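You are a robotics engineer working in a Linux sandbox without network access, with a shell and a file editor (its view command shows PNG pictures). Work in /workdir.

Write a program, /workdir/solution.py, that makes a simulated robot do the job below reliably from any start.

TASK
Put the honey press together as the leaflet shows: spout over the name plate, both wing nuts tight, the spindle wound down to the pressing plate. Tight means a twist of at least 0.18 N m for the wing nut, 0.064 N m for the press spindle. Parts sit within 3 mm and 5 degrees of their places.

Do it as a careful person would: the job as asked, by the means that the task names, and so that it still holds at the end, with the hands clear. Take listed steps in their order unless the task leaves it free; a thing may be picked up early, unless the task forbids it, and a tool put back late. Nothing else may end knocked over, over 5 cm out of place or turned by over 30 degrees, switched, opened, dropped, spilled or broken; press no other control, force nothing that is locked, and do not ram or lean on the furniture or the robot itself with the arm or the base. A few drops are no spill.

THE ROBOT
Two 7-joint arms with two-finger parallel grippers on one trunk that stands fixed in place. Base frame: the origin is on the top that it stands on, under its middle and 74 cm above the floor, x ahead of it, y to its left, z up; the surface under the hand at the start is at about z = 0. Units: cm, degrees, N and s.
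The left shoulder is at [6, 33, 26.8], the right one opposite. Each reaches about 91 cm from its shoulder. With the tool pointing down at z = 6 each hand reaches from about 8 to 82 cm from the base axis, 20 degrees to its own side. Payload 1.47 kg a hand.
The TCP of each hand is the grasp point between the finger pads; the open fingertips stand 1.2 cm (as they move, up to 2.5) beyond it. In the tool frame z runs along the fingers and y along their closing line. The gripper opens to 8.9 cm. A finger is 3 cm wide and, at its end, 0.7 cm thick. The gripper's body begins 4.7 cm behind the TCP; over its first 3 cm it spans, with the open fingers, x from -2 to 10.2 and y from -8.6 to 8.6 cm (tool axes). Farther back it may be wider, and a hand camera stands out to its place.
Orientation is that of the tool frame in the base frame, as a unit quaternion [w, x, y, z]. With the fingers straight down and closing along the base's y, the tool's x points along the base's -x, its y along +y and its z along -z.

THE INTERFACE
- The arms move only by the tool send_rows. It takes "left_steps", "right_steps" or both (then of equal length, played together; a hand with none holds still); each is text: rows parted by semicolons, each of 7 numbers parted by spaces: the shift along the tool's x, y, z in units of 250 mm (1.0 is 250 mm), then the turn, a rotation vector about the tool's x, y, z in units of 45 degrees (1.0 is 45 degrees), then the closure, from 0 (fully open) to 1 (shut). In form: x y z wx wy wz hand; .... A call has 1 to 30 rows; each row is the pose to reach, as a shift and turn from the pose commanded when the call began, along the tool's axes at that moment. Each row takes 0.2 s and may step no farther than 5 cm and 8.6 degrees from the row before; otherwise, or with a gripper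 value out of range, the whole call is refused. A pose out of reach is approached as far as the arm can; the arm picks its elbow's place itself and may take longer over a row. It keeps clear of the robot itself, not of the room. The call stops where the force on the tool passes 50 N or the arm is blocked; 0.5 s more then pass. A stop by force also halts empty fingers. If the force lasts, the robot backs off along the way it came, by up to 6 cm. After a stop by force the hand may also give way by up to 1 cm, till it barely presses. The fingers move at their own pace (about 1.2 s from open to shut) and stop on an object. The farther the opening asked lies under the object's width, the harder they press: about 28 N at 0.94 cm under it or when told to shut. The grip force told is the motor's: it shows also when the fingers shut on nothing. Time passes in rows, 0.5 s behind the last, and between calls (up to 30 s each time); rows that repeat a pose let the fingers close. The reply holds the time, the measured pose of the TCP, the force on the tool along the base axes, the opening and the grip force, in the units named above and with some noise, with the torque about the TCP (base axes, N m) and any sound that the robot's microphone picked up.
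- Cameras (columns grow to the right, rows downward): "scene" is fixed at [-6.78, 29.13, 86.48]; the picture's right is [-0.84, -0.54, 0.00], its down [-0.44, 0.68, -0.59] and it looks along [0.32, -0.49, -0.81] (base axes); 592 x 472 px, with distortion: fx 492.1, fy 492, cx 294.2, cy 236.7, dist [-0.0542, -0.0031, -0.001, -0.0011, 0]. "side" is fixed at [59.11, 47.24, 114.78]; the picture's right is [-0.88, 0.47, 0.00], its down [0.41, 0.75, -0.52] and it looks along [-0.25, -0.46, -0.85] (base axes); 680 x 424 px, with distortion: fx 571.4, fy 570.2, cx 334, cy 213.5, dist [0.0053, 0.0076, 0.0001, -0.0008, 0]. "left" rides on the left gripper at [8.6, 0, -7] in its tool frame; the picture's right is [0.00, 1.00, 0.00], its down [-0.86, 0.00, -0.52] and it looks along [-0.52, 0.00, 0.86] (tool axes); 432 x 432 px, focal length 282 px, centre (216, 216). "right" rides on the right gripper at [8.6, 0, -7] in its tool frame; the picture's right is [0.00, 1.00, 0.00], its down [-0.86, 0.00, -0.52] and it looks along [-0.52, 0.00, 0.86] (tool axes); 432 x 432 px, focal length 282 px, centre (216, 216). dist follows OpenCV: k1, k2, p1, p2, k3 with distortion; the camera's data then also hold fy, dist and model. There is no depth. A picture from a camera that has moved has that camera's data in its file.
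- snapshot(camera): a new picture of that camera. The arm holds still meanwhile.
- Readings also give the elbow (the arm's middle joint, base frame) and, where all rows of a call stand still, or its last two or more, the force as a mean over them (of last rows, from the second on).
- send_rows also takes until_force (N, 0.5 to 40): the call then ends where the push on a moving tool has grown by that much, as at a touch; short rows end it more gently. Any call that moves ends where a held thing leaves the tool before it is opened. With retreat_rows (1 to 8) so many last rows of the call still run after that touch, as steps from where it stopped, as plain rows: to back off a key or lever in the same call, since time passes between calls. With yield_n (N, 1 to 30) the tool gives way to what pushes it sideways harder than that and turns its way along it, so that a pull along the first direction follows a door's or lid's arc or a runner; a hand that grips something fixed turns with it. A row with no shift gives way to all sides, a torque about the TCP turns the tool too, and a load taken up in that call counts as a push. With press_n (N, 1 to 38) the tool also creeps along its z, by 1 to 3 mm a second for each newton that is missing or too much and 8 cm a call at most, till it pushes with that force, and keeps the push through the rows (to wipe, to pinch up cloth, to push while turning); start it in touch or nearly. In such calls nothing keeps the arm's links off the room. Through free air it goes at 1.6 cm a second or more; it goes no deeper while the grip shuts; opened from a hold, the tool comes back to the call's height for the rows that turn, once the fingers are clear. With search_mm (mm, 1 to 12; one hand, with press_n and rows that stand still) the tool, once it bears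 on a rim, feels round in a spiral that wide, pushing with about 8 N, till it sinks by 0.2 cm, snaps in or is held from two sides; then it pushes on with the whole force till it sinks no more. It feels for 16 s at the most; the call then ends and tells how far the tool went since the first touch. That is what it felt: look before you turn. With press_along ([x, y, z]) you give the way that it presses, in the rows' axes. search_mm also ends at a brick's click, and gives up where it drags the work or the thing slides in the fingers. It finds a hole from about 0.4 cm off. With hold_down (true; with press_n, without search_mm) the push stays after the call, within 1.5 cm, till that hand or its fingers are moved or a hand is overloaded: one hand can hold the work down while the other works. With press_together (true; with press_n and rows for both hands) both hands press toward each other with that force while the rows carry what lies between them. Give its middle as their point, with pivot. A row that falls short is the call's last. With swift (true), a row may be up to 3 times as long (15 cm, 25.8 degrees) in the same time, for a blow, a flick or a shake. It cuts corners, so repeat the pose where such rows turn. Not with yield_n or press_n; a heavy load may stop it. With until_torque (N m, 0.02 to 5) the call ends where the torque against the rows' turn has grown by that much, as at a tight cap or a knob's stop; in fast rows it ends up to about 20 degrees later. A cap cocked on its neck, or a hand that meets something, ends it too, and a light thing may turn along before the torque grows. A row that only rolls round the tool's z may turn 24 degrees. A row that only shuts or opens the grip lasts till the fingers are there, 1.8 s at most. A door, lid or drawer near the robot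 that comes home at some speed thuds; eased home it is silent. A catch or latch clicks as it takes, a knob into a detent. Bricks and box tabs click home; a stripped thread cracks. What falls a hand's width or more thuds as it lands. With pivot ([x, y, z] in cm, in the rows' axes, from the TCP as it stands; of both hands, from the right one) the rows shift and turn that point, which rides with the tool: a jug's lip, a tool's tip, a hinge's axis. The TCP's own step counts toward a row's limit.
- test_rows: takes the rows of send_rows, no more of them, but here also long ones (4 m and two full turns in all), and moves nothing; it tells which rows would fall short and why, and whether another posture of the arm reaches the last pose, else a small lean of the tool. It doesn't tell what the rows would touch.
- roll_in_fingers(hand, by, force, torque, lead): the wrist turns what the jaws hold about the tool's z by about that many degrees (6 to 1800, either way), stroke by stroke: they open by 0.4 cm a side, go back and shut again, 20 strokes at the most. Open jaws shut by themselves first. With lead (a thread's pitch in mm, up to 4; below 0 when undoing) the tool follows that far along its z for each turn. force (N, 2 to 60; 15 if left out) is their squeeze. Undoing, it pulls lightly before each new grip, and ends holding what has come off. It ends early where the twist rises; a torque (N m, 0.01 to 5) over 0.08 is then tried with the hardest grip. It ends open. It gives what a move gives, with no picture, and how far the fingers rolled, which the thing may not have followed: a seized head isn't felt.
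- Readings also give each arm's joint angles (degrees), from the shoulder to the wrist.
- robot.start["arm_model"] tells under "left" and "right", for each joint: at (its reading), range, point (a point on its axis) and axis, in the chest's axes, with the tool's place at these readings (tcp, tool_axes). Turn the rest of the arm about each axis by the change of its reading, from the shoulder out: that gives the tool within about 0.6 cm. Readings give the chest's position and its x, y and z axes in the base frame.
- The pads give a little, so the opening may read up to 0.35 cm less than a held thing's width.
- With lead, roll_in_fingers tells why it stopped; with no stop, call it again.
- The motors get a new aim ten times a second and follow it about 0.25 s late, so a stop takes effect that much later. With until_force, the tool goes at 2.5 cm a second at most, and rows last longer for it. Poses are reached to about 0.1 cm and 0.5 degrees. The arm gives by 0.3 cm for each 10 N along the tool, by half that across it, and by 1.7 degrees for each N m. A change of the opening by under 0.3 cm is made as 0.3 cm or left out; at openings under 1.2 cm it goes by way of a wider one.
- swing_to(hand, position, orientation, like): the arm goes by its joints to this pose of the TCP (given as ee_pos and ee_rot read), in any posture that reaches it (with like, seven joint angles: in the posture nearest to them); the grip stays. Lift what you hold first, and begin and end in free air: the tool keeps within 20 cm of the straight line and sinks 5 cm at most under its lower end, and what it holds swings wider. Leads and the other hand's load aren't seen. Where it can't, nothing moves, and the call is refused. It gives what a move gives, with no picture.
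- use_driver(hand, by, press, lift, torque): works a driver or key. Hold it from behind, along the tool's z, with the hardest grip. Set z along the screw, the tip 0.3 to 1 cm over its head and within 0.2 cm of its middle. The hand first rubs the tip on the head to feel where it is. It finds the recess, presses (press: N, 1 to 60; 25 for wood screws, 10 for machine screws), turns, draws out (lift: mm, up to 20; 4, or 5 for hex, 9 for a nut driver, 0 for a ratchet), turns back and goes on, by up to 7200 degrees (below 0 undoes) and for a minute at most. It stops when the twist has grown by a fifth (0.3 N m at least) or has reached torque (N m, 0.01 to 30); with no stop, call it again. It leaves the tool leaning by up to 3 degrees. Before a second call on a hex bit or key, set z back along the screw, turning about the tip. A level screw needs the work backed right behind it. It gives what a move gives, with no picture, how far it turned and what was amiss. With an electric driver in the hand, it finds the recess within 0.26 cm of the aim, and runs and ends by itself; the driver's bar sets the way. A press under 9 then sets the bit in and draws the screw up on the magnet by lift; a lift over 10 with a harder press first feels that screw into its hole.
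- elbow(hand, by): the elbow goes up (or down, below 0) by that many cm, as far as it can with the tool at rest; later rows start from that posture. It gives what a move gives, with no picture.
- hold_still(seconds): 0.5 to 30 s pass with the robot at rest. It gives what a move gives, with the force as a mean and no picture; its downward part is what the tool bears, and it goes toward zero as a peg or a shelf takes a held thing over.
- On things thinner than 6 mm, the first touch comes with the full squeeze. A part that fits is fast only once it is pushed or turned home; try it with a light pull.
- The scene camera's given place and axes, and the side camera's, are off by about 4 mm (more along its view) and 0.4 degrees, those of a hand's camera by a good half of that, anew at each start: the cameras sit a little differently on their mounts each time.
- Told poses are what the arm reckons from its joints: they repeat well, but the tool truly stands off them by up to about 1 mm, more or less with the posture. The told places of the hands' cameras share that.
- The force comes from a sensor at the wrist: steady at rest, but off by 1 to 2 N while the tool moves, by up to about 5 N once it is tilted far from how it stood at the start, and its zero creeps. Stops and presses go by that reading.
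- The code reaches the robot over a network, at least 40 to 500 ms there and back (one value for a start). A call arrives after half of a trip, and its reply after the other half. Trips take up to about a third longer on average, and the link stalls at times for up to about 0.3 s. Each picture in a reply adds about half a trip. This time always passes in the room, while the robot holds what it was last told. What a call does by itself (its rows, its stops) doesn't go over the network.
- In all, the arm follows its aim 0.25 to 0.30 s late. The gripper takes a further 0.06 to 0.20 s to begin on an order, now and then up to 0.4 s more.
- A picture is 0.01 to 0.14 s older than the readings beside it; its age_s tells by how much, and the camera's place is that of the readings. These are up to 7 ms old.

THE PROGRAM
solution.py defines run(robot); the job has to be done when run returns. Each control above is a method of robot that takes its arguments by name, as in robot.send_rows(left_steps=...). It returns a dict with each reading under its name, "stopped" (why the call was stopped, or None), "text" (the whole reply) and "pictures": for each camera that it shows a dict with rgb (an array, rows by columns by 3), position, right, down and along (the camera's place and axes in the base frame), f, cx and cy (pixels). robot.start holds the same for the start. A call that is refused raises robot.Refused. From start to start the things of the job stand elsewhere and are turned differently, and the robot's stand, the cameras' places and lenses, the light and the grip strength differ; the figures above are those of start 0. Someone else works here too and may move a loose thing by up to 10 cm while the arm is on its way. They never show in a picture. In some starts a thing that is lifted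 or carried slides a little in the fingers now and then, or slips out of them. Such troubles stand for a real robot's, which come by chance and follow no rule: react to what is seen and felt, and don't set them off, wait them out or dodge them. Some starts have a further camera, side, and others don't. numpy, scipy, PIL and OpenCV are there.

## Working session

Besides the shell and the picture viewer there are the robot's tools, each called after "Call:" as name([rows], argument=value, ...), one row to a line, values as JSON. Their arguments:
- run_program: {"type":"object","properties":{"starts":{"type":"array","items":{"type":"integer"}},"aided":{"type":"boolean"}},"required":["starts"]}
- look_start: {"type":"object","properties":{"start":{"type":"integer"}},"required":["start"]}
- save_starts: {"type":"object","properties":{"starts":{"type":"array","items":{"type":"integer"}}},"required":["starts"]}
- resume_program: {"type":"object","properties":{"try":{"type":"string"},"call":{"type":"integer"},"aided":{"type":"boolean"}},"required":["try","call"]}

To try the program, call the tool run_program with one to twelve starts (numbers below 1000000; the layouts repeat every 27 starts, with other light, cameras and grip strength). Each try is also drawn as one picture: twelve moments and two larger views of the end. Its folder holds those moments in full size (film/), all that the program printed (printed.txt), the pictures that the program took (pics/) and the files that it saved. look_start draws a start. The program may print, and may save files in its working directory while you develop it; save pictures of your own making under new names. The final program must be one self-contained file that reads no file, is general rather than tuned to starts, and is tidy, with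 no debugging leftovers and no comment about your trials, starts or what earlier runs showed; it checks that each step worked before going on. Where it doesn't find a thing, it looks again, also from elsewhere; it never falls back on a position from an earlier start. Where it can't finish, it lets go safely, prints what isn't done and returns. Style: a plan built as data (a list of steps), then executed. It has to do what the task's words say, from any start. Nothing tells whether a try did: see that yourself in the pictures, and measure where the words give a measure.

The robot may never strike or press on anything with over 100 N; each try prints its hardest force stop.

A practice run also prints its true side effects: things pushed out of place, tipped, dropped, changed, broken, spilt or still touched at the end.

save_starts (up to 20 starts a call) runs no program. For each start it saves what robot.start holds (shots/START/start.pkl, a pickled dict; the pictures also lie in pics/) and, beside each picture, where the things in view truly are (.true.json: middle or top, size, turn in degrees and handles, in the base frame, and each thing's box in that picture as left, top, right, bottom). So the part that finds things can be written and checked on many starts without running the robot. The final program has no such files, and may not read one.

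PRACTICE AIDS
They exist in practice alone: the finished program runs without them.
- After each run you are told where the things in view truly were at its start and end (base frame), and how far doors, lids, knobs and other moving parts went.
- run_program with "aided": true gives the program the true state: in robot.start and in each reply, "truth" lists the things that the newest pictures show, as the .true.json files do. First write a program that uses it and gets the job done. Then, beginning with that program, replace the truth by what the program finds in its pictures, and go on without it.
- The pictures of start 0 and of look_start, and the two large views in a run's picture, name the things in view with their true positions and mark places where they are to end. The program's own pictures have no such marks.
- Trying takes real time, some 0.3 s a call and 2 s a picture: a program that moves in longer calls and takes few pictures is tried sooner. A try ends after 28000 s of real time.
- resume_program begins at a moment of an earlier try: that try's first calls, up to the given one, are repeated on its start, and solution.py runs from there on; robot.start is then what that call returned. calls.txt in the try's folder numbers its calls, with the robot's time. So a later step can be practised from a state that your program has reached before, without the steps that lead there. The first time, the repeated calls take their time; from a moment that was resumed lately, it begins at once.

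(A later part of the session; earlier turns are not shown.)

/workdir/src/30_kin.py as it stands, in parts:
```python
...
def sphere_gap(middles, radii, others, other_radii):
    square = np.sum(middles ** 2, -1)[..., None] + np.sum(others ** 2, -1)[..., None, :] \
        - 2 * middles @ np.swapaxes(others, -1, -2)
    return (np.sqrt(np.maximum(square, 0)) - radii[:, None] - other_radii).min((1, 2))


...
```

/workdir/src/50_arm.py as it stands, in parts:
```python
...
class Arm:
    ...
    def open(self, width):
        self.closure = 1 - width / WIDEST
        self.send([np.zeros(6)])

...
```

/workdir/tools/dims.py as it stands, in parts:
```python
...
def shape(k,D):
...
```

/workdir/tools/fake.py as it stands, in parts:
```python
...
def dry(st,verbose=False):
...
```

```bash
cd /workdir; cat src/70_scout.py src/90_plan.py tools/fake.py tools/dry.sh
```

```text
# ---------------------------------------------------------------------------- looking about

STATIONS = [(33, -32, 180), (33, 8, 180), (30, 22, 90), (30, -5, 0), (36, -30, 0), (26, -52, -30)]
LARGE = ('leaflet', 'rest', 'basket', 'pan', 'plate', 'bar')
SMALL = ('spindle', 'nut 1', 'nut 2')
NEAR = {'pan': 25, 'basket': 24, 'plate': 22, 'bar': 25, 'nut': 18, 'spindle': 22}     # distances for a close look
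FIRM = 0.27         # the least support that a fit from close by must have
SURE = 0.34         # the least, where the part may as well be elsewhere
GOOD = 0.42         # with this much, no other fit is looked for
FEW = 50            # fewer edge points than this tell too little


class Scout:
    """Keeps the bench up to date by looking."""

    def __init__(self, mover):
        self.mover, self.bench, self.poses = mover, mover.bench, mover.bench.poses
        self.mounted = set()        # the parts that are on the press and move with it
        self.offered = {}           # where parts were last known on the press, before they were seen to sit
        self.refuted = []           # kinds and poses that a close look did not bear out
        self.calibrated, self.surveys = set(), 0
        feet = [arm.chain.shoulder[:2] for arm in mover.arms] + [(0, 0)]
        self.robot = [tube(radius, span, at=shift(*foot)) for foot in feet for radius, span in ((6.8, (0, 2)), (5, (0, 22)))]

    def area(self, views, cell, middle=None, radius=None, without=()):
        x, y = self.bench.corner
        low, high = np.array([1, y + 0.5]), np.array([x - 0.5, 52])
        if middle is not None:
            low, high = np.maximum(low, middle[:2] - radius), np.minimum(high, middle[:2] + radius)
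        return Map(views, low, high, cell, self.robot + self.bench.things(without))

    def survey(self):
        """Looks over the whole table, each time from other places, and finds all that is loose."""
        arm, views = self.mover.arms[0], []
        arm.open(WIDEST)
        aside = 5 * math.sin(2.3 * self.surveys)
        for x, y, azimuth in STATIONS:
            point = (x - aside, max(y + aside, self.bench.corner[1] + 15), 0)
            with contextlib.suppress(NoRoom):
                views.append(self.mover.look(arm, point, {52: 0, 46: 1}, {24: 0, 12: 0.7}, around(azimuth + 4 * aside)))
            if views and 'frame' not in self.poses:
                low, high = Map(views, (0, -90), (95, 40), 0.4, []).extent()
                self.bench.corner = np.array([max(high[0], self.bench.corner[0]), min(low[1], self.bench.corner[1])])
        self.surveys += 1
        self.find_frame(views)
        if arm not in self.calibrated:
            views += self.calibrate(arm)
        self.find_loose(views)

    def find_frame(self, views):
        area = self.area(views, 0.4)
        area.known = self.robot
        fits = identify(area, 'frame')
        if not fits or fits[0].score < 0.3:
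            raise Setback('the frame is not in sight')
        old = self.poses.setdefault('frame', fits[0].pose)
        new = min((fits[0].pose @ turn('z', a) for a in (0, 180)), key=lambda T: apart(old, T)[1])
        if apart(old, new)[0] > 0.5 or apart(old, new)[1] > 2:
            self.move_press(new)
            self.calibrated.clear()

    def move_press(self, frame):
        change = levelled(frame, 0) @ inverse(self.poses['frame'])
        for name in self.mounted | {'frame'}:
            self.poses[name] = change @ self.poses[name]

    def find_loose(self, views):
        self.bench.clutter = []
        for name in set(LARGE + SMALL) - self.mounted:
            self.poses.pop(name, None)
        self.poses.update(self.offered)
        self.offered.clear()
        for names, cell in ((LARGE, 0.4), (SMALL, 0.25)):
            for name in names:
                if name not in self.poses:
                    self.find(name, self.area(views, cell))
            self.bench.clutter = self.bench.clutter or self.area(views, 0.4).clutter()

    def find(self, name, area):
        """Takes the likeliest place for a thing; less likely are those where a close look has failed."""
        def merit(fit):
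            return fit.score * fit.support / (1 + (apart(fit.pose, self.poses['frame'])[0] / 60) ** 2)

        def doubt(fit):
            return sum(other == kind and apart(T, fit.pose)[0] < 3 for other, T in self.refuted)

        kind = kind_of(name)
        fits = [fit for fit in identify(area, kind, 4) if merit(fit) > 0.06
                and not (kind in NEAR and overlaps(kind, fit.pose, area.known))]
        if fits:
            self.poses[name] = max(fits, key=lambda fit: merit(fit) * 0.3 ** doubt(fit)).pose

    def calibrate(self, arm):
        """Looks at the frame from four sides and finds from that how the camera sits on the hand."""
        views, frame = [], levelled(self.poses['frame'], 0)
        for azimuth in (-90, 0, 90, 180):
            with contextlib.suppress(NoRoom):
                views.append(self.mover.look(arm, apply(frame, np.array([0, 0, 4])), {30: 0, 35: 1}, {0: 0, 10: 1}, around(azimuth)))
        solids, others = SHAPES['frame'], [solid for name in self.mounted for solid in shape_of(name, self.poses[name])]
        sights = [(view, solids, lambda v, told=view.told: inverse(told @ nudge(v[:6])) @ frame @ nudge(v[6:]), others)
                  for view in views]
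        fit = fit_edges(sights, (0.15, 0.15, 0.3, 0.2, 0.2, 0.15, 0.6, 0.6, 0.005, 0.02, 0.02, 2), (8, 4, 2, 2))
        if len(views) < 3 or fit.support < FIRM:
            raise Setback('the frame does not show clearly from all sides')
        arm.mount = fit.values[:6]
        self.calibrated.add(arm)
        self.move_press(frame @ nudge(fit.values[6:]))
        return views

    def name_plate(self):
        """Turns the frame's pose so that the name plate is on its -x side."""
        arm = self.mover.arms[0]
        face = np.array([(-6.75, y, 1.1) for y in [*np.linspace(-3, 3, 12), *np.linspace(4.2, 6, 6), *np.linspace(-6, -4.2, 6)]])
        sides = sorted((self.poses['frame'] @ turn('z', a) for a in (0, 180)), key=lambda T: -T[0, 0])
        for side in sides:
            points = apply(side, face)
            choices = {heading(side) + 180 + aside: abs(aside) / 40 for aside in (0, 20, -20, 40, -40)}
            with contextlib.suppress(NoRoom):
                view = self.mover.look(arm, points.mean(0), {28: 0, 34: 0.5}, {0: 0, 10: 1}, choices, points)
                shows = view.sees(points, self.bench.things())
                green = pick_up(view.rgb, view.project(points)[None])[0, :, 1]
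                middle, flanks = green[:12][shows[:12]], green[12:][shows[12:]]
                if min(len(middle), len(flanks)) > 3 and np.median(middle) > 1.35 * np.median(flanks):
                    self.poses['frame'] = side
                    return
        raise Setback('the name plate is not in sight')

    def pose_of(self, name):
        if name not in self.poses:
            raise Setback(f'the {kind_of(name)} is not in sight')
        return self.poses[name]

    def close_views(self, name, distance):
        """Two pictures of a part from different sides, by the first arm that has room for them."""
        middle = apply(self.pose_of(name), bulk(kind_of(name))[:, :3]).mean(0)
        spots = middle + np.c_[np.r_[circle(1.5, 4), [(0, 0)]], np.full(5, 0.5)]
        distances, tilts = {distance: 0, distance + 5: 1, distance + 11: 2}, {0: 0, 15: 0.7}
        for arm in self.mover.arms:
            with contextlib.suppress(NoRoom):
                first = self.mover.look(arm, middle, distances, tilts, dict.fromkeys(range(0, 360, 45), 0), spots, [name])
                azimuths = {heading(arm.tool) + a: (180 - abs(a)) / 60 for a in (180, 135, -135, 90, -90, 60, -60)}
                views = [first, self.mover.look(arm, middle, distances, tilts, azimuths, spots, [name])]
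                if arm not in self.calibrated:
                    self.calibrate(arm)
                return middle, views
        raise NoRoom(f'no arm has room to look at the {kind_of(name)}')

    def inspect(self, name):
        """Finds from close by how a part lies. Gives the pictures."""
        kind, T = kind_of(name), self.pose_of(name)
        middle, views = self.close_views(name, NEAR[kind])
        area = self.area(views, 0.15 if name in SMALL else 0.3, middle, 9 if name in SMALL else 18, [name])

        def as_known():
            return [fit_pose(views, SHAPES[kind], T, (0.25, 0.25, 0.2, 1.5, 1.5, 6), (12, 5, 2), area.known)]

        def on_table():
            return identify(area, kind, 2)

        def turned():
            return [fit_pose(views, SHAPES[kind], fit.pose @ turn('z', angle), (0.25, 0.25, 0.2, 1.5, 1.5, 10), (12, 5, 2), area.known)
                    for angle in range(20, {'pan': 360, 'nut': 180, 'spindle': 60}.get(kind, 0), 20)]

        def leaning():
            return [fit_pose(views, SHAPES[kind], guess, (0.6, 0.6, 0.6, 5, 5, 6), (12, 5, 2), area.known)
                    for guess in propped(kind, fit.pose)]

        fit = Fit(None, 0.0, 0, T)
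        first = (as_known, turned, on_table) if lean(T) < 25 and T[2, 3] > 1.5 else (on_table, as_known, turned)
        for search in (*first, leaning):
            if fit.support < GOOD:
                fit = max([fit] + [other for other in search() if other.support > fit.support + 0.04
                                   and other.count > FEW and not overlaps(kind, other.pose, area.known)],
                          key=lambda other: other.support)
        if fit.support < SURE:
            self.refuted.append((kind, T))
            raise Setback(f'the {kind} is no longer where it was')
        self.poses[name] = fit.pose
        return views

    def hiders(self, views, without):
        """What may hide a thing in these pictures: the other things, and what the hand holds."""
        arm = views[0].arm
        held = shape_of(arm.held, arm.tool @ arm.load) if arm.held else []
        return held + self.bench.things([*without, *(arm.held for arm in self.mover.arms)])

    def refit(self, name, views, leeway):
        """Corrects the pose of a thing that should be about where it was. leeway is along the base axes."""
        T = self.pose_of(name)
        leeway = np.sqrt(np.reshape(leeway, (2, 3)) ** 2 @ T[:3, :3] ** 2).ravel()
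        fit = fit_pose(views, SHAPES[kind_of(name)], T, leeway, (12, 5, 2), self.hiders(views, [name]))
        if fit.support < FIRM or apart(T, fit.pose)[0] > 1:
            raise Setback(f'the {kind_of(name)} is no longer where it was')
        self.poses[name] = fit.pose
        return fit.pose

    def see_press(self, views, leeway, singly=None):
        """The poses of the frame and of all that is on it, as these pictures show them.

        They are fitted as one body, and then the part named by singly on its own.
        """
        names, T = self.mounted | {'frame'}, self.poses['frame']
        solids = [solid for name in sorted(names) for solid in shape_of(name, inverse(T) @ self.poses[name])]
        fit = fit_pose(views, solids, T, (leeway, leeway, 0.08, 0.12, 0.12, 4 * leeway), (12, 5, 2), self.hiders(views, names))
        firm = fit.support >= FIRM and apart(T, fit.pose)[0] < 1
        if not firm and fit.count > 2 * FEW:
            raise Setback('the frame is no longer where it was')
        seen = {name: (fit.pose if firm else T) @ inverse(T) @ self.poses[name] for name in names}
        if singly:
            fit = fit_pose(views, SHAPES[singly], seen[singly], (0.06, 0.06, 0.02, 0.05, 0.05, 0.3), (3, 2),
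                           self.hiders(views, [singly]))
            if fit.support >= FIRM and fit.count > FEW:
                seen[singly] = fit.pose
        return seen

    def in_hand(self, arm, view):
        """Finds how the held part sits in the fingers, even if it has slid in them."""
        down = -arm.tool[2, :3]
        pads = shift(z=fingertip(arm.opening) - 0.7) @ turn('y', math.degrees(math.atan2(down[0], down[2])))
        guesses = [(inverse(arm.grip.at), 0.03), (arm.load, 0.015)] \
            + [(shift(*slide * down) @ pads @ turn('y', angle) @ inverse(pads) @ arm.load, 0)
               for slide in (0, 0.5) for angle in (0, 6, -6, 14, -14) if slide or angle]
        fits, others = [], self.bench.things([arm.held])
        for load, favour in guesses:
            fit = fit_pose([view], shape_of(arm.held, inverse(pads) @ load), pads, (0.11, 0.05, 0.22, 2, 4, 2.5),
                           (12, 5, 2), others, held=True)
            fits.append((fit.support + favour, fit.support, fit.pose @ inverse(pads) @ load))
        _, support, load = max(fits, key=lambda fit: fit[0])
        if support < FIRM:
            raise Setback(f'the {kind_of(arm.held)} does not sit in the fingers as it should')
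        arm.load = load


# ---------------------------------------------------------------------------- the plan

@dataclass
class Step:
    title: str
    action: object
    parts: tuple = ()


PLAN = [
    Step('find the press and its parts', Job.prepare),
    Step('see that the first wing nut stays within reach', Job.clear_way, ('nut 1',)),
    Step('see that the second wing nut stays within reach', Job.clear_way, ('nut 2',)),
    Step('see that the spindle stays within reach', Job.clear_way, ('spindle',)),
    Step('set the drip pan in the frame, spout over the name plate', Job.mount, ('pan',)),
    Step('stand the basket in the pan', Job.mount, ('basket',)),
    Step('lay the pressing plate in the basket', Job.mount, ('plate',)),
    Step('put the cross bar on the posts', Job.mount, ('bar',)),
    Step('start the first wing nut', Job.mount, ('nut 1',)),
    Step('tighten the first wing nut', Job.wind, ('nut 1',)),
    Step('start the second wing nut', Job.mount, ('nut 2',)),
    Step('tighten the second wing nut', Job.wind, ('nut 2',)),
    Step('start the spindle in the bar', Job.mount, ('spindle',)),
    Step('wind the spindle down to the plate', Job.wind, ('spindle',)),
    Step('look the press over', Job.review),
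]
ATTEMPTS = 8


def carry_out(job, step):
    """Tries a step until it has worked; tells whether it has."""
    for attempt in range(ATTEMPTS):
        try:
            if attempt:
                job.recover()
            step.action(job, *step.parts)
            return True
        except Setback as setback:
            print(f'{step.title}: {setback}')
    return False


def run(robot):
    job = Job(robot)
    left = list(itertools.dropwhile(lambda step: carry_out(job, step), PLAN))
    with contextlib.suppress(Setback):
        job.clear_hands()
    print('Not done: ' + '; '.join(step.title for step in left) if left else 'The honey press is assembled.')
# kinematic dry run of the whole job on a layout (no vision, no contact)
exec(open('/workdir/tools/lay.py').read())
import time
class Fake:
    class Refused(Exception): pass
    def __init__(s,st):
        s.start=pickle.load(open(f'/workdir/shots/{st}/start.pkl','rb')); s.r={k:v for k,v in s.start.items() if k.startswith(('left_','right_'))}; s.n=0; s.job=None; s.worst=9; s.swings=0
    def arm(s,side): return s.job.mover.arms[side=='left']
    def setq(s,side,q):
        T=s.arm(side).chain.frames(q)[0,7]; x,y,z,w=Rotation.from_matrix(T[:3,:3]).as_quat()
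        s.r.update({side+'_joint angles':list(q),side+'_ee_pos':list(T[:3,3]),side+'_ee_rot':[w,x,y,z]})
    def reply(s): s.n+=1; return dict(s.r,stopped=None)
    def watch(s,side,q):
        a=s.arm(side); B=a.chain.body(q,s.r[side+'_gripper_width']); B=B[len(a.chain.spheres[0]):]
        g=room_gap(B[None,:,:3],B[:,3],s.true.solids()[1:3]+shape_of('leaflet',s.true.poses['leaflet'])+s.true.clutter)[0]
        if g<s.worst and s.n>6: s.worst=g; s.where=s.step+side[0]+str(s.n)
    def send_rows(s,**kw):
        side='left' if 'left_steps' in kw else 'right'; a=s.arm(side); q=a.joints[None]; T0=a.tool; prev=T0
        for row in kw[side+'_steps'].split(';'):
            v=np.array(row.split(),float); T=T0@nudge(np.r_[v[:3]*25,v[3:6]*45]); d,an=apart(prev,T); prev=T
            assert d<=5 and (an<=8.6 or (an<=24 and not v[:5].any())),(d,an)
            q,miss=a.chain.track(q,T[None],3); q=np.clip(q,*a.chain.limits); s.watch(side,q[0])
        s.setq(side,q[0]); w=WIDEST*(1-v[6]); s.r[side+'_gripper_width']=w if w>0.01 else s.width
        return s.reply()
    def swing_to(s,hand,like,**kw):
        for q in np.linspace(s.arm(hand).joints,like,12): s.watch(hand,q)
        s.setq(hand,np.array(like)); s.swings+=1; return s.reply()
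    def hold_still(s,**kw): return s.reply()
class V:
    def __init__(s,arm): s.arm=arm
Arm.picture=lambda s: V(s)
Scout.refit=lambda s,name,*a,**k: s.poses[name]
Scout.in_hand=lambda s,*a,**k: None
Scout.see_press=lambda s,*a,**k: dict(s.poses)
Scout.inspect=lambda s,name: s.close_views(name,NEAR[kind_of(name)])[1]
Job.review=lambda s: s.scout.close_views('plate',32)
def insert(s,arm,place,search):
    arm.move(place@inverse(arm.load))
    if SEATS[arm.held].thread: arm.orbit((arm.tool@arm.load)[:3,3],FIRST_TURN,0,5)
    return True
Job.insert=insert
def screw_down(s,name):
    arm,last=s.reach_round(name); T=s.poses[name]; arm.orbit(T[:3,3],wrap(heading(T)-last-90)+90,0); arm.roll(-180); T[2,3]=SEATS[name].thread.end; s.mover.rise(arm)
Job.screw_down=screw_down
_clasp=Job.clasp
def clasp(s,arm,name,grip):
    arm.robot.width=grip.width; arm.robot.out.append('%s%s%d'%(name[0]+name[-1],arm.side[0].upper(),180-lean(arm.tool))+('(w%.1f)'%grip.width if (name in SMALL and grip.width<3.9 and grip.width!=1.8 or name=='basket' and grip.width<1) else '')); _clasp(s,arm,name,grip)
Job.clasp=clasp
def set_down(s,arm,goal):
    arm.move(goal@inverse(arm.load)); n=arm.held; T0=s.poses[n]; s.let_go(arm); T=s.poses[n]; arm.robot.out.append('>%.0f/%.0fcm/up%.0f'%(lean(T),apart(T0,T)[0],s.lift))
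    if lean(T)<35: s.poses[n]=standing(*T[:2,3],0,heading(T))
    elif n[:3]=='nut' and abs(T[2,0])<.1: s.poses[n]=T@turn('z',18.5)
Job.set_down=set_down
_re=Job.run_errand
def run_errand(s,name,e):
    s.lift=e.stages[0][2,3]-s.poses[name][2,3] if e.stages else 0; _re(s,name,e)
Job.run_errand=run_errand
def dry(st,verbose=False):
    r=Fake(st); job=r.job=Job(r); r.true,_=layout(st); r.out=[]; t0=time.time(); r.step='prepare'
    for a in job.mover.arms: r.setq(a.side,a.joints); a.rest()
    try:
        for a in job.mover.arms: a.move(shift(z=max(0,38-a.tool[2,3]))@a.tool)
        arm=job.mover.arms[0]; n=0
        for x,y,az in STATIONS:
            with contextlib.suppress(NoRoom):
                job.mover.look(arm,(x,max(y,job.bench.corner[1]+15),0),{52:0,46:1},{24:0,12:.7},around(az)); n+=1
                job.bench.corner=r.true.corner.copy()
        job.poses['frame']=F=r.true.poses['frame']
        for az in (-90,0,90,180):
            with contextlib.suppress(NoRoom): job.mover.look(arm,apply(F,np.array([0,0,4])),{30:0,35:1},{0:0,10:1},around(az)); n+=10
        r.out+=['views%d'%n]*(n<46); job.poses.update({k:v.copy() for k,v in r.true.poses.items()}); job.bench.clutter=r.true.clutter; job.scout.calibrated=set(job.mover.arms)
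        for step in PLAN[1:]:
            r.step=step.title; t1=time.time(); r.out+=['|']*(step.parts==('pan',))
            getattr(job,step.action.__name__)(*step.parts)
            if verbose: print(step.title,'%.1fs'%(time.time()-t1),r.n,arm.joints)
    except Setback as e: r.out.append('FAIL %s: %s'%(r.step,e))
    print(st,'%.0fs calls %d swings %d gap %.1f(%s)'%(time.time()-t0,r.n,r.swings,r.worst,r.where[-12:]),' '.join(r.out),flush=True)
    return job
if __name__=='__main__':
    for st in map(int,sys.argv[1:]): dry(st,'QUIET' not in os.environ)
def why(job,name,grips):
    T=job.poses[name]; high=lifted(T,bulk(kind_of(name)),job.bench.travel_height()); print(name,T[:3,3],'lean %.0f roll %.0f axis %.0f'%(lean(T),np.degrees(np.arcsin(T[2,0])),heading(T@turn('y',-90))))
    for g in grips:
        op=(g.opening,g.width); tools=sampled([[high@g.at,T@g.at]],1)[0]; out=[]
        for arm in job.mover.arms:
            room=job.mover.room(arm,op,[name]); gap=room.hand_gap(tools)
            if arm.side=='right':
                S={'table':room.solids[:1],'wall':room.solids[1:3],'clutter':job.bench.clutter,**{n:shape_of(n,P) for n,P in job.poses.items() if n!=name}}
                d={(n,w):room_gap(carried(tools,sp),sp[:,3],s).min() for n,s in S.items() for w,sp in (('body',room.body),('fing',room.fingers))}
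                out.append('tilt %.0f w%.1f gap %.2f '%(180-lean(T@g.at),g.width,gap.min())+' '.join('%s/%s %.2f'%(*k,v) for k,v in d.items() if v<(.7 if k[1]=='body' else .08)))
            if gap.min()>=0:
                q,miss=arm.chain.track(arm.chain.random_postures(200),np.tile(T@g.at,(200,1,1)),30,1e-2); q=wrap(q); c=arm.chain.clearance(q,room); k=np.argmax(c-100*miss)
                out.append('%s ik %.1f n%d plan %d'%(arm.side[0],c[k]-100*miss[k],np.sum((c>0)&(miss<.1)),len(job.mover.plan(arm,[Route([high@g.at,T@g.at])],op,[name]))))
        print('  ',' | '.join(out))
#!/bin/bash
cd /workdir; export OMP_NUM_THREADS=1
L=("$@"); [ ${#L[@]} -eq 0 ] && L=($(seq 0 26))
A=(); B=(); for i in "${!L[@]}"; do if ((i%2)); then B+=(${L[$i]}); else A+=(${L[$i]}); fi; done
(QUIET=1 timeout 1500 python3 tools/fake.py "${A[@]}" > tmp/d1.txt 2>&1 & QUIET=1 timeout 1500 python3 tools/fake.py "${B[@]}" > tmp/d2.txt 2>&1; wait); sort -n tmp/d1.txt tmp/d2.txt | cut -c1-230
```

```bash
cd /workdir; cat src/40_vision.py src/45_find.py; cat tools/lay.py dev/trace.py dev/aid.py
```

```text
# ---------------------------------------------------------------------------- pictures

def pick_up(image, pixels):
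    """The image's values at an array of pixel places, which has three axes."""
    pixels = np.float32(pixels)
    return cv2.remap(image, pixels[..., 0], pixels[..., 1], cv2.INTER_LINEAR, borderMode=cv2.BORDER_REPLICATE)


def ramp(value, low, high):
    return np.clip((value - low) / (high - low), 0, 1)


def sort_colours(rgb):
    """How well each pixel matches each colour, judged against the green of the table."""
    red, green, blue = np.log(cv2.GaussianBlur(rgb, (0, 0), 0.8) + 8).transpose(2, 0, 1)
    a, b = red - green, blue - green
    greenish = (np.abs(a + b + 0.27) < 0.13) & (np.abs(a) < 0.25)
    a, b, light = (v - np.median(v[greenish] if greenish.any() else v) for v in (a, b, green))
    table = ramp(a + b, 0.14, 0.08) * ramp(b, -0.22, -0.12) * ramp(np.exp(red) - 8, 248, 238)
    grey = (1 - table) * ramp(a, 0.28, 0.2) * ramp(b, -0.1, -0.03)
    amber = ramp(b, -0.24, -0.4)
    wood = ramp(a, 0.14, 0.2) * ramp(b, -0.04, -0.1) * (1 - amber)
    return {'other': 1 - table, 'grey': grey, 'black': grey * ramp(light, -0.15, -0.45), 'amber': amber,
            'wood': wood, 'yellow': amber + wood, 'red': ramp(a, 0.2, 0.35) * ramp(b, -0.18, -0.08)}


def stencil(shape, outlines):
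    """A mask that is 1 within the hull of each set of pixel places."""
    mask = np.zeros(shape, np.uint8)
    for outline in outlines:
        cv2.fillConvexPoly(mask, cv2.convexHull(np.int32(np.clip(outline, -3000, 3000) * 16)), 1, shift=4)
    return mask


class View:
    """A picture from a hand camera, with the place that it was taken from."""

    def __init__(self, picture, arm):
        self.arm = arm
        self.rgb = np.float32(picture['rgb'])
        axes = Rotation.from_matrix(np.array([picture['right'], picture['down'], picture['along']]).T).as_matrix()
        self.told = pose(picture['position'], axes)
        self.tool = self.told @ inverse(CAMERA)
        self.focal, self.middle = picture['f'], np.array([picture['cx'], picture['cy']]) - 0.5
        self.size = np.array(self.rgb.shape[1::-1])
        smooth = cv2.GaussianBlur(self.rgb, (0, 0), 0.6)
        smooth /= np.median(smooth.reshape(-1, 3), 0).clip(70)
        self.contrast = smooth @ np.float32([[0.2, 0.9, 0.3], [0.3, -0.9, 0.3], [0.15, 0, -0.6]])
        self.grain = 1.2 * np.median(np.linalg.norm(np.diff(self.contrast, axis=0), axis=2))
        self.colours = sort_colours(self.rgb)
        self.hand = placed(hand_solids(arm.opening), self.tool)
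        self.clear = 1 - np.float32(stencil(self.rgb.shape[:2], [self.project(solid.corners) for solid in self.hand]))

    @property
    def camera(self):
        return self.told @ nudge(self.arm.mount)

    def pixels(self, points):
        """Where points given in the camera's frame show."""
        return self.focal * points[..., :2] / np.maximum(points[..., 2:], 0.5) + self.middle

    def project(self, points):
        return self.pixels(apply(inverse(self.camera), points))

    def inside(self, pixels, rim=2):
        return np.all((pixels > rim) & (pixels < self.size - 1 - rim), -1)

    def sees(self, points, others=()):
        """Which of the points are in the picture and not hidden."""
        seen = apply(inverse(self.camera), points)
        return self.inside(self.pixels(seen), 4) & (seen[:, 2] > 2) & ~concealed(self.camera[:3, 3], points, [*others, *self.hand])

    def outline(self, solids, T, others=(), step=5):
        """Visible edge points of solids at T (camera frame): in their frame, as pixels, their normals."""
        eye = inverse(T)[:3, 3]
        spacing = step * max(np.linalg.norm(eye), 8) / self.focal
        points, tangents = map(np.concatenate, zip(*[solid.edges(eye, spacing) for solid in solids]))
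        keep = self.sees(apply(self.camera @ T, points), others)
        for solid in solids:
            keep[keep] = ~solid.hides(eye, points[keep])
        pixels = self.pixels(apply(T, points[keep]))
        along = unit(self.pixels(apply(T, points[keep] + 0.01 * tangents[keep])) - pixels)
        return points[keep], pixels, along[:, ::-1] * [1, -1]

    def crossings(self, pixels, normals, reach):
        """The four clearest edges on each normal: how far off they lie, and how clear they are (0 to 1)."""
        steps = np.arange(-reach - 2, reach + 2.01, 0.5)
        line = pixels[:, None] + normals[:, None] * steps[:, None]
        aside = (normals[:, ::-1] * [1, -1])[:, None]
        profile = sum(pick_up(self.contrast, line + k * aside) for k in (-2, -1, 0, 1, 2)) / 5
        strength = np.linalg.norm(profile[:, 2:] - profile[:, :-2], axis=2)
        before, here, after = strength[:, :-2], strength[:, 1:-1], strength[:, 2:]
        offsets = steps[2:-2] + np.clip(0.25 * (before - after) / np.minimum(before - 2 * here + after, -1e-6), -0.5, 0.5)
        above = np.where((here >= before) & (here > after), np.maximum(here - self.grain, 0), 0)
        best = np.argsort(-above, 1)[:, :4]
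        above = np.take_along_axis(above, best, 1)
        return np.take_along_axis(offsets, best, 1), above / (above + 0.015 + 0.25 * above[:, :1])


@dataclass
class Fit:
    values: np.ndarray
    support: float      # how well the model's visible edges lie on edges of the pictures, 0 to 0.8
    count: int
    pose: np.ndarray = None
    score: float = 1.0  # how well the colours match, where they were looked at


def fit_edges(sights, leeway, reaches):
    """Finds the values that lay models on the edges of pictures.

    A sight is (view, solids, place, others): place(values) is the solids' pose in the camera's
    frame, and others may hide them. leeway tells how far from zero each value is likely to be.
    """
    leeway = np.array(leeway, float)
    values = np.zeros(len(leeway))
    for reach in reaches:
        found = []
        for view, solids, place, others in sights:
            points, pixels, normals = view.outline(solids, place(values), others)
            if len(points) > 3:
                moved = [view.pixels(apply(place(values + step), points)) - pixels for step in np.diag(leeway) * 1e-3]
                found.append((np.sum(np.array(moved) * normals, 2).T * 1e3, *view.crossings(pixels, normals, reach)))
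        if not found:
            return Fit(values, 0.0, 0)
        slope, offsets, clearness = map(np.concatenate, zip(*found))
        step = np.zeros(len(leeway))
        for scale in np.geomspace(reach * 0.6, max(0.6, reach * 0.2), 12):
            misses = offsets - (slope @ step)[:, None]
            belief = clearness * np.exp(-0.5 * (misses / scale) ** 2)
            weight = belief / (belief.sum(1, keepdims=True) + 0.25) / (2 * scale) ** 2
            matrix = slope.T @ (slope * weight.sum(1)[:, None]) + np.eye(len(leeway))
            step += 1.6 ** (scale > 1) * np.linalg.solve(matrix, slope.T @ np.sum(weight * misses, 1) - values / leeway - step)
        values = values + step * leeway
    support = np.mean(np.max(clearness * np.exp(-(misses / 1.2) ** 2), 1))
    return Fit(values, support, len(slope))


def fit_pose(views, solids, guess, leeway, reaches=(8, 4, 2), others=(), held=False):
    """Refines a pose, given in the base frame or, if held, in the tool's.

    leeway has six values: shifts and turns along the guess's own axes.
    """
    def sight(view):
        start = inverse(view.camera) @ (view.tool @ guess if held else guess)
        return view, solids, lambda values: start @ nudge(values), others

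    fit = fit_edges([sight(view) for view in views], np.maximum(leeway, 1e-4), reaches)
    fit.pose = guess @ nudge(fit.values)
    return fit


# ---------------------------------------------------------------------------- finding things

class Map:
    """A level grid on which several pictures are laid over each other. Known solids are left out."""

    def __init__(self, views, low, high, cell, known):
        self.views, self.low, self.cell, self.known = views, np.array(low), cell, known
        self.places = np.stack(np.meshgrid(*[np.arange(a, b, cell) for a, b in zip(low, high)]), -1)
        self.shape, self.sights = self.places.shape[:2], {}

    def sight(self, view, z):
        """Where the cells at height z show in a picture, and whether they do."""
        if (view, z) not in self.sights:
            eye = view.camera[:3, 3]
            points = apply(inverse(view.camera), np.dstack([self.places, np.full(self.shape, z)]))
            pixels = view.pixels(points)
            shadows = [eye[:2] + (c[:, :2] - eye[:2]) * (eye[2] - z) / (eye[2] - c[:, 2:].clip(z, eye[2] - 1))
                       for c in (solid.corners for solid in self.known) if c[:, 2].max() > z - 0.2]
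            hidden = stencil(self.shape, [(shadow - self.low) / self.cell for shadow in shadows])
            self.sights[view, z] = pixels, view.inside(pixels) * (points[..., 2] > 1) * (1 - hidden) * pick_up(view.clear, pixels)
        return self.sights[view, z]

    def layer(self, colour, z):
        """How well the cells at height z match a colour. One sight of the table rules out all 'other'."""
        sights = [self.sight(view, z) for view in self.views]
        match = np.array([pick_up(view.colours[colour], pixels) for view, (pixels, _) in zip(self.views, sights)])
        shows = np.array([shows for _, shows in sights])
        if colour == 'other':
            return np.float32(1 - np.max((1 - match) * shows, 0))
        return np.float32(np.sum(match * shows, 0) / (np.sum(shows, 0) + 0.05))

    def extent(self):
        """The corners of the table, as far as it shows."""
        table = ndimage.binary_opening(self.layer('other', 0) < 0.4, np.ones((5, 5)))
        labels, count = ndimage.label(table)
        if not count:
            raise Setback('the table is not in sight')
        places = self.places[labels == 1 + np.bincount(labels[table] - 1).argmax()]
        return places.min(0), places.max(0)

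    def clutter(self):
        """Tubes that cover the larger patches where something unknown hides the table."""
        shown = np.any([self.sight(view, 0)[1] > 0.5 for view in self.views], 0)
        hidden = ndimage.binary_closing((self.layer('other', 0) > 0.6) & shown, np.ones((3, 3)))
        sizes = cv2.distanceTransform(np.uint8(hidden), cv2.DIST_L2, 5) * self.cell
        tubes = []
        while sizes.max() > 2.3 and len(tubes) < 20:
            radius, middle = float(sizes.max()), self.places[np.unravel_index(sizes.argmax(), self.shape)]
            tubes.append(tube(radius + 0.7, (0, 15 if radius < 8 else 27), at=shift(*middle)))
            sizes[np.linalg.norm(self.places - middle, axis=2) < radius + 0.7] = 0
        return tubes

    def search(self, solids, lie, count):
        """The places where the pattern of these solids stands out best, as (score, pose)."""
        areas = {}
        for solid in placed(solids, lie.at):
            if solid.colour:
                areas.setdefault(solid.colour, []).append(solid.corners)
        levels = {colour: self.layer(colour, round(2 * np.percentile(np.concatenate(corners)[:, 2], 60)) / 2)
                  for colour, corners in areas.items()}
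        extent = np.hypot(*np.concatenate(sum(areas.values(), []))[:, :2].T).max()
        half = int((extent + 2) / self.cell)
        yaws = np.linspace(0, lie.period, math.ceil(lie.period / max(4, 30 / extent)) or 1, endpoint=False)
        scores = np.zeros((len(yaws), *self.shape), np.float32)
        for score, yaw in zip(scores, yaws):
            masks = {colour: stencil((2 * half + 1,) * 2, [apply(turn('z', yaw), c)[:, :2] / self.cell + half for c in corners])
                     for colour, corners in areas.items()}
            away = cv2.distanceTransform(1 - np.max(list(masks.values()), 0), cv2.DIST_L2, 5) * self.cell
            for colour, mask in masks.items():
                around = (away > 0.3) & (cv2.distanceTransform(1 - mask, cv2.DIST_L2, 5) * self.cell < 1.5)
                kernel = (mask - around * mask.sum() / max(around.sum(), 1)) / np.sum(list(masks.values()))
                score += cv2.filter2D(levels[colour], -1, np.float32(kernel), borderType=cv2.BORDER_REPLICATE)
        best = scores.max(0)
        peaks = np.argwhere((best == ndimage.maximum_filter(best, int(3 / self.cell))) & (best > 0.15))
        return [(best[i, j], standing(*self.places[i, j], 0, yaws[scores[:, i, j].argmax()]) @ lie.at)
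                for i, j in sorted(peaks, key=lambda peak: -best[tuple(peak)])[:count]]


def turned_to_spout(area, T):
    """The pan's pose, turned to where its spout shows."""
    guesses = [T @ turn('z', yaw) for yaw in range(0, 360, 4)]
    along = np.array([(x, y, 1.3) for y in (0, -1.2, 1.2) for x in (6.8, 7.4, 8.0, 8.5)])
    points = np.concatenate([apply(guess, along) for guess in guesses])
    shows = np.array([view.sees(points, area.known + [SHAPES['pan'][0].placed(T)]) for view in area.views])
    match = np.array([pick_up(view.colours['grey'], view.project(points)[None])[0] for view in area.views])
    grey = (np.sum(match * shows, 0) / (np.sum(shows, 0) + 0.05)).reshape(len(guesses), 3, -1).mean(2)
    return guesses[ndimage.uniform_filter1d(grey @ [1, -0.5, -0.5], 3, mode='wrap').argmax()]


def identify(area, kind, count=3):
    """The fits of a kind of thing on a map, best first."""
    fits = []
    for lie in LIES[kind]:
        for score, guess in area.search(SHAPES[kind], lie, count):
            fit = fit_pose(area.views, SHAPES[kind], guess, lie.leeway, others=area.known)
            if kind == 'pan':
                fit = fit_pose(area.views, SHAPES[kind], turned_to_spout(area, fit.pose), lie.leeway, others=area.known)
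            fit.score = score
            fits.append(fit)
    return sorted(fits, key=lambda fit: -fit.score * fit.support)


def propped(kind, T):
    """Poses near T in which a part leans one way or another, as when it rests on something."""
    corners = np.concatenate([solid.corners for solid in placed(SHAPES[kind], T)])
    middle, poses = corners.mean(0), []
    for azimuth, angle in itertools.product(range(0, 360, 45), (9, 20)):
        tip = shift(*middle) @ turn('z', azimuth) @ turn('x', angle) @ turn('z', -azimuth) @ shift(*-middle)
        poses.append(shift(z=corners[:, 2].min() - apply(tip, corners)[:, 2].min()) @ tip @ T)
    return poses


def overlaps(kind, T, solids):
    """Whether a part at T would take up much the same room as other solids."""
    points = apply(T, bulk(kind)[:, :3])
    return np.mean(np.min([solid.distance(points) for solid in solids], 0) < 0.15) > 0.4
# offline layouts for the planner
exec(open('/workdir/tools/dv.py').read())
import pickle
class NoRobot:
    class Refused(Exception): pass
    def __init__(s,st): s.start=pickle.load(open(f'/workdir/shots/{st}/start.pkl','rb'))
def layout(st):
    b=Bench(); W=true_world(truth(st))
    for k,L in W.items():
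        for i,T in enumerate(L): b.poses[k if k!='nut' else f'nut {i+1}']=T
    b.poses.update({n:T for (k,n),T in pickle.load(open('/workdir/tmp/fitted.pkl','rb')).items() if k==st})
    x,y=b.poses['frame'][:2,3]
    b.corner=np.array([x+39.5,y-37.5])
    b.clutter=[tube(t['size'][0]/2,(0,t['size'][2]),at=shift(*t['centre'][:2])) for t in truth(st) if t['name'] not in NAMES]
    m=Mover(NoRobot(st),b)
    return b,m
def setq(arm,q):
    T=arm.chain.frames(np.array(q,float))[0,7]; x,y,z,w=Rotation.from_matrix(T[:3,:3]).as_quat()
    arm.readings.update({arm.side+'_joint angles':list(q),arm.side+'_ee_pos':list(T[:3,3]),arm.side+'_ee_rot':[w,x,y,z]})

# ---- development wrapper
import traceback
_run = run
def _truth(spy):
    return true_world(spy.last.get('truth') or []) if spy.last.get('truth') else {}
def _fmt(T):
    return '%s h%.1f l%.1f' % (T[:3, 3], heading(T), lean(T)) + (' r%.0f' % np.degrees(np.arcsin(T[2, 0])) if lean(T) > 45 else '')
def _err(spy, name, T):
    L = _truth(spy).get(kind_of(name))
    if not L: return ''
    P = min(L, key=lambda P: apart(P, T)[0])
    return 'err%s dh%.1f' % (T[:3, 3] - P[:3, 3], wrap(heading(T) - heading(P), 180))
def _trace(cls, name, after=None):
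    f = getattr(cls, name)
    def g(self, *a, **k):
        SPY.depth += 1; t0 = time.process_time()
        if after is None: log('%s> %s %s' % ('>' * SPY.depth, name, [x for x in a if isinstance(x, (str, int, float))])); SPY.tag = name
        try:
            r = f(self, *a, **k)
            if after: after(self, r, *a)
            return r
        except Setback as e:
            log('%s! %s: %s' % ('!' * SPY.depth, name, e)); raise
        finally:
            SPY.depth -= 1
    setattr(cls, name, g)
_fit_pose = fit_pose
def fit_pose(*a, **k):
    SPY.fit = _fit_pose(*a, **k); SPY.fits = SPY.fits[-300:] + [SPY.fit]; return SPY.fit
def _sup(): return 'sup %.2f n%d d%s' % (SPY.fit.support, SPY.fit.count, SPY.fit.values)
for n in ('prepare', 'clear_way', 'mount', 'take', 'set_down', 'run_errand', 'put_on', 'line_up', 'insert', 'sits', 'reach_round', 'wind', 'recover', 'clear_hands', 'let_go', 'review'):
    _trace(Job, n)
for n in ('survey', 'calibrate', 'name_plate', 'inspect'):
    _trace(Scout, n)
_Fit = Fit
def _best(T):
    f = min((f for f in SPY.fits), key=lambda f: sum(apart(f.pose, T)))
    return 'sup %.2f n%d' % (f.support, f.count)
def _see(s, r, views, lw, singly=None):
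    f = SPY.fits[-2 if singly else -1]
    log('    press', _fmt(r['frame']), 'sup %.2f n%d d%s' % (f.support, f.count, f.values), _err(SPY, 'frame', r['frame']))
    if singly: log('    below', singly, _fmt(r[singly]), _sup(), _err(SPY, singly, r[singly]))
_trace(Scout, 'refit', lambda s, r, name, *a: log('    refit', name, _fmt(r), _sup(), _err(SPY, name, r)))
_trace(Scout, 'see_press', _see)
_trace(Scout, 'in_hand', lambda s, r, arm, *a: log('    in hand', arm.held, _fmt(arm.tool @ arm.load), 'sups', np.array([f.support for f in SPY.fits[-11:]]), 'n%d' % SPY.fit.count, 'd', difference(arm.grip.at @ arm.load, np.eye(4)), _err(SPY, arm.held, arm.tool @ arm.load)))
_trace(Scout, 'inspect', lambda s, r, name: log('    inspected', name, _fmt(s.poses[name]), _best(s.poses[name]), _err(SPY, name, s.poses[name])))
_trace(Scout, 'calibrate', lambda s, r, arm: log('    mount', arm.mount))
_trace(Scout, 'survey', lambda s, r: [log('    found', n, _fmt(T), _best(T)) for n, T in s.poses.items()] + [log('    corner', s.bench.corner, 'clutter', [(c.at[:2, 3], round(c.radius, 1)) for c in s.bench.clutter])])
def _errand(s, r, name, grips, *a):
    log('    errand', name, len(grips), 'spot' if a else 'seat', *((r.arm.side, 'tilt %.0f w%.1f' % (180 - lean(s.poses[name] @ r.grip.at), r.grip.width), 'q', r.routes[0].posture.round(),
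        *(('lift %.0f to' % (r.stages[0][2, 3] - s.poses[name][2, 3]), _fmt(r.stages[-1])) if r.stages else ())) if r else ('none',)))
_trace(Job, 'errand_to_seat', _errand); _trace(Job, 'errand_to_spot', _errand)
_trace(Job, 'sits', lambda s, r, name: log('    sits', name, r))
_picture = Arm.picture
def picture(self):
    SPY.extra = {'poses': dict(SPY.job.poses), 'mount': self.mount, 'held': self.held, 'load': self.load, 'corner': SPY.job.bench.corner, 'mounted': set(SPY.job.scout.mounted),
                 'tubes': [(c.at[:2, 3], c.radius, c.span[1]) for c in SPY.job.bench.clutter if c.radius], 'grip': self.grip and vars(self.grip)}
    return _picture(self)
Arm.picture = picture
_init = Job.__init__
def init(self, robot):
    _init(self, robot); SPY.job = self
Job.__init__ = init
def run(robot):
    global SPY
    SPY = Spy(robot); SPY.depth = 0; SPY.fits = []
    try: _run(SPY)
    except Exception:
        log(traceback.format_exc()); print(traceback.format_exc()[-600:])
    print('calls', SPY.n, 'cpu %.0f' % time.process_time())

# ---- development helpers
import pickle, time, re
np.set_printoptions(precision=2, suppress=True, linewidth=170)
import builtins
def log(*a):
    with open('log.txt', 'a') as f: builtins.print(*a, file=f)
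class Spy:
    """Logs calls and stores pictures with readings."""
    def __init__(s, robot):
        s._r = robot; s.start = robot.start; s.Refused = robot.Refused; s.n = 0; s.last = dict(robot.start); s.tag = ''; s.quiet = False; s.extra = {}
    def __getattr__(s, fn):
        def f(**kw):
            try: r = getattr(s._r, fn)(**kw); s.n += 1
            except s.Refused as e:
                log('REFUSED after #%d' % s.n, fn, str(e)[:90], {k: np.round(v, 1) if isinstance(v, list) else str(v)[:60] for k, v in kw.items()}, s.last.get(kw.get('hand', 'right') + '_joint angles')); raise
            s.last.update({k: v for k, v in r.items() if k != 'pictures'})
            if fn == 'snapshot':
                pickle.dump({'pic': r['pictures'][kw['camera']], 'tag': s.tag, 'cam': kw['camera'], 'extra': s.extra, 'reply': {k: v for k, v in s.last.items() if k not in ('pictures', 'arm_model')}}, open('s%04d_%s.pkl' % (s.n, s.tag), 'wb'))
                return r
            side = kw.get('hand') or ('left' if 'left_steps' in kw else 'right')
            odd = [l for l in r['text'].split('\n') if l and not re.match(r'(time|left_|right_|chest|stops so far|hardest press|(left|right) joints allow)', l)]
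            opts = {k: v for k, v in kw.items() if 'steps' not in k and k not in ('position', 'orientation', 'like', 'hand')}
            if 'time' in r and (not s.quiet or odd or r['stopped']):
                log('  #%d t%.0f %s %s %s p%s F%s T%s w%.2f g%.0f' % (s.n, r['time'], fn, side[0], opts or '', r[side + '_ee_pos'], r[side + '_force'], r[side + '_ft_torque'], r[side + '_gripper_width'], r[side + '_grasp_force']),
                      ('dq %.1f' % np.abs(np.array(kw['like']) - r[side + '_joint angles']).max()) if 'like' in kw else '', ('STOP ' + str(r['stopped'])[:75]) if r['stopped'] else '', ' | '.join(l for l in odd if l != r['stopped']), ('q%s' % r[side + '_joint angles']) if odd or fn == 'swing_to' else '')
            return r
        return f
NAMES = {'drip pan': 'pan', 'comb basket': 'basket', 'pressing plate': 'plate', 'cross bar': 'bar', 'wing nut': 'nut', 'press spindle': 'spindle', 'spindle rest': 'rest', 'honey press frame': 'frame', 'honey press leaflet': 'leaflet'}
def true_pose(t):
    k = NAMES[t['name']]; c = t['centre']; yaw = t['yaw']
    if k == 'frame': return standing(c[0], c[1], 0, yaw + 90)
    if k == 'leaflet': return standing(c[0], c[1], 0, yaw + 90)
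    if k == 'pan': return standing(c[0], c[1], c[2] - 1.5, yaw - 90) @ shift(-1.5)
    return standing(*c, yaw) @ turn('x', t['tilt']) @ shift(z=-t['size'][2] / 2)
def true_world(things):
    W = {}
    for t in things:
        if t['name'] in NAMES: W.setdefault(NAMES[t['name']], []).append(true_pose(t))
    return W
```

```bash
cd /workdir; export OMP_NUM_THREADS=1; cat > tmp/prof.py <<'E'
import sys,os
sys.argv=['x']; __name__='m'
exec(open('/workdir/tools/fake.py').read())
import cProfile,pstats
pr=cProfile.Profile(); pr.enable(); dry(11,True); pr.disable()
pstats.Stats(pr).sort_stats('cumulative').print_stats(32)
E
timeout 500 python3 tmp/prof.py 2>&1 | cut -c1-170 | grep -v "^$" | head -70
```

```text
see that the first wing nut stays within reach 25.5s 46 [  5.05 -47.52  49.13 144.31  35.36  74.52  77.29]
see that the second wing nut stays within reach 4.9s 55 [-50.77 -45.4   32.78 151.09  24.06  71.02 -79.7 ]
see that the spindle stays within reach 1.5s 63 [-67.36 -48.24  77.07 119.48  47.68  79.48 127.29]
set the drip pan in the frame, spout over the name plate 4.6s 99 [-20.45 -35.76  52.57 142.58  30.91  64.62  56.84]
stand the basket in the pan 6.7s 133 [ 10.85 -23.18  27.91 139.92  12.12  61.35 -59.07]
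lay the pressing plate in the basket 2.4s 167 [-22.6  -39.98  53.21 139.87  33.14  70.25 100.66]
put the cross bar on the posts 3.0s 202 [-37.69 -53.2   49.68 127.04  37.69  93.02  89.86]
start the first wing nut 28.6s 263 [-15.06 -41.32  35.54 139.25  23.15  77.39  97.82]
tighten the first wing nut 1.1s 281 [  -8.27  -37.63   27.91  141.16   17.31   73.83 -125.47]
start the second wing nut 10.5s 340 [ -37.75  -45.64   64.05  122.21   40.29   83.8  -122.82]
tighten the second wing nut 2.4s 358 [-34.87 -46.22  65.03 122.78  41.23  83.2   60.26]
start the spindle in the bar 2.3s 393 [-44.64 -54.9   48.74 117.26  39.04 102.49  88.55]
wind the spindle down to the plate 1.0s 411 [-40.36 -54.62  50.12 122.96  39.09  97.11 135.1 ]
look the press over 0.7s 418 [-43.31 -46.56  59.22 118.42  38.59  89.98 -39.23]
11 97s calls 418 swings 61 gap 1.5(wing nutr292) | pnR14 btR14(w0.5) peR0 brR0 n1R30 >30/5cm/up2 n1R14 n2R0 >30/4cm/up2 n2R0 seR0
         17254845 function calls (17252320 primitive calls) in 97.400 seconds
   Ordered by: cumulative time
   List reduced from 549 to 32 due to restriction <32>
   ncalls  tottime  percall  cumtime  percall filename:lineno(function)
        1    0.001    0.001   97.415   97.415 <string>:58(dry)
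      100    0.027    0.000   81.153    0.812 <string>:1209(plan)
      100    0.038    0.000   78.696    0.787 <string>:552(solve)
       12    0.000    0.000   69.315    5.776 <string>:1718(next_errand)
       12    0.003    0.000   69.315    5.776 <string>:1692(errand_onward)
       12    0.002    0.000   69.025    5.752 <string>:1609(errand)
      352    0.351    0.001   61.832    0.176 <string>:467(follow)
        7    0.000    0.000   58.022    8.289 <string>:1864(mount)
        4    0.018    0.004   55.109   13.777 <string>:1629(errand_to_spot)
      219    0.043    0.000   52.515    0.240 <string>:563(rate)
     4968    0.370    0.000   52.137    0.010 <string>:448(clearance)
       10    0.037    0.004   51.475    5.148 <string>:1637(complete)
     6153    0.238    0.000   45.434    0.007 <string>:370(hand_gap)
    26025   34.400    0.001   37.743    0.001 <string>:352(sphere_gap)
    20768    3.244    0.000   32.611    0.002 <string>:340(room_gap)
        3    0.000    0.000   31.953   10.651 <string>:1778(clear_way)
       66    0.006    0.000   23.452    0.355 <string>:1245(go)
   719026   18.513    0.000   23.112    0.000 <string>:133(distance)
       56    0.025    0.000   21.848    0.390 <string>:1248(look)
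       23    0.003    0.000   19.711    0.857 <string>:1402(close_views)
       22    0.000    0.000   19.053    0.866 <string>:35(<lambda>)
       19    0.000    0.000   16.247    0.855 <string>:1846(sits)
       12    0.020    0.002   15.766    1.314 <string>:1588(picks)
  1333041   14.301    0.000   14.301    0.000 {method 'reduce' of 'numpy.ufunc' objects}
        8    0.000    0.000   14.114    1.764 <string>:1621(errand_to_seat)
     6184    2.689    0.000   13.867    0.002 <string>:428(track)
    33756    5.793    0.000    7.889    0.000 <string>:405(frames)
   298843    0.145    0.000    7.386    0.000 {method 'max' of 'numpy.ndarray' objects}
        3    0.000    0.000    4.603    1.534 <string>:1938(wind)
   207080    0.123    0.000    4.490    0.000 {method 'min' of 'numpy.ndarray' objects}
      418    0.002    0.000    4.458    0.011 <string>:890(call)
```

```bash
cd /workdir; export OMP_NUM_THREADS=1; cat tools/ed.py; cat > tmp/e.py <<'E'
exec(open('/workdir/tools/ed.py').read())
between('src/30_kin.py','def sphere_gap(','class Room:','''def sphere_gap(middles, radii, others, other_radii):
    """For each set of spheres, its least distance from the other spheres."""
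    others = np.broadcast_to(others, (len(middles), *others.shape[-2:]))
    outside = np.maximum(middles.min(1, keepdims=True) - others, others - middles.max(1, keepdims=True)).clip(0)
    sets, near = np.nonzero(np.linalg.norm(outside, axis=2) < other_radii + radii.max() + 3)
    between = middles[sets] - others[sets, near, None]
    gap = np.full(len(middles), np.inf)
    np.minimum.at(gap, sets, (np.sqrt(np.einsum('ijk,ijk->ij', between, between)) - radii).min(1) - other_radii[near])
    return gap


''')
E
python3 tmp/e.py; grep -n -A14 "^def sphere_gap" src/30_kin.py; timeout 500 python3 tmp/prof.py 2>&1 | cut -c1-170 | grep -v "^$" | sed -n 15,40p
```

```text
def sub(f,a,b):
    f='/workdir/'+f; s=open(f).read(); assert s.count(a)==1,(f,a,s.count(a)); open(f,'w').write(s.replace(a,b))
def between(f,a,z,b):
    f='/workdir/'+f; s=open(f).read(); assert s.count(a)==1,(f,a,s.count(a)); i=s.index(a); j=s.index(z,i+1) if z else len(s); open(f,'w').write(s[:i]+b+s[j:])
75:def sphere_gap(middles, radii, others, other_radii):
76-    """For each set of spheres, its least distance from the other spheres."""
77-    others = np.broadcast_to(others, (len(middles), *others.shape[-2:]))
78-    outside = np.maximum(middles.min(1, keepdims=True) - others, others - middles.max(1, keepdims=True)).clip(0)
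79-    sets, near = np.nonzero(np.linalg.norm(outside, axis=2) < other_radii + radii.max() + 3)
80-    between = middles[sets] - others[sets, near, None]
81-    gap = np.full(len(middles), np.inf)
82-    np.minimum.at(gap, sets, (np.sqrt(np.einsum('ijk,ijk->ij', between, between)) - radii).min(1) - other_radii[near])
83-    return gap
84-
85-
86-class Room:
87-    """What an arm must keep clear of: solids, the table first, and spheres of the robot's other parts.
88-
89-    A hand that travels has a load, which may be empty, and keeps a wider margin.
11 71s calls 418 swings 61 gap 1.5(wing nutr292) | pnR14 btR14(w0.5) peR0 brR0 n1R30 >30/5cm/up2 n1R14 n2R0 >30/4cm/up2 n2R0 seR0
         18139695 function calls (18137170 primitive calls) in 70.780 seconds
   Ordered by: cumulative time
   List reduced from 557 to 32 due to restriction <32>
   ncalls  tottime  percall  cumtime  percall filename:lineno(function)
        1    0.001    0.001   70.793   70.793 <string>:58(dry)
      100    0.020    0.000   59.661    0.597 <string>:1214(plan)
      100    0.028    0.000   57.838    0.578 <string>:557(solve)
      352    0.230    0.001   48.912    0.139 <string>:472(follow)
       12    0.000    0.000   47.558    3.963 <string>:1723(next_errand)
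       12    0.002    0.000   47.558    3.963 <string>:1697(errand_onward)
       12    0.002    0.000   47.300    3.942 <string>:1614(errand)
        7    0.000    0.000   43.509    6.216 <string>:1869(mount)
      219    0.034    0.000   40.896    0.187 <string>:568(rate)
     4968    0.219    0.000   40.771    0.008 <string>:453(clearance)
        4    0.015    0.004   37.042    9.260 <string>:1634(errand_to_spot)
       10    0.036    0.004   34.432    3.443 <string>:1642(complete)
    20768    2.813    0.000   30.013    0.001 <string>:340(room_gap)
     6153    0.113    0.000   25.383    0.004 <string>:375(hand_gap)
   719026   17.148    0.000   21.515    0.000 <string>:133(distance)
        3    0.000    0.000   20.840    6.947 <string>:1783(clear_way)
       66    0.005    0.000   18.870    0.286 <string>:1250(go)
  1385091   18.044    0.000   18.044    0.000 {method 'reduce' of 'numpy.ufunc' objects}
       56    0.021    0.000   17.772    0.317 <string>:1253(look)
    26025    6.584    0.000   17.577    0.001 <string>:352(sphere_gap)
       23    0.002    0.000   16.193    0.704 <string>:1407(close_views)
```

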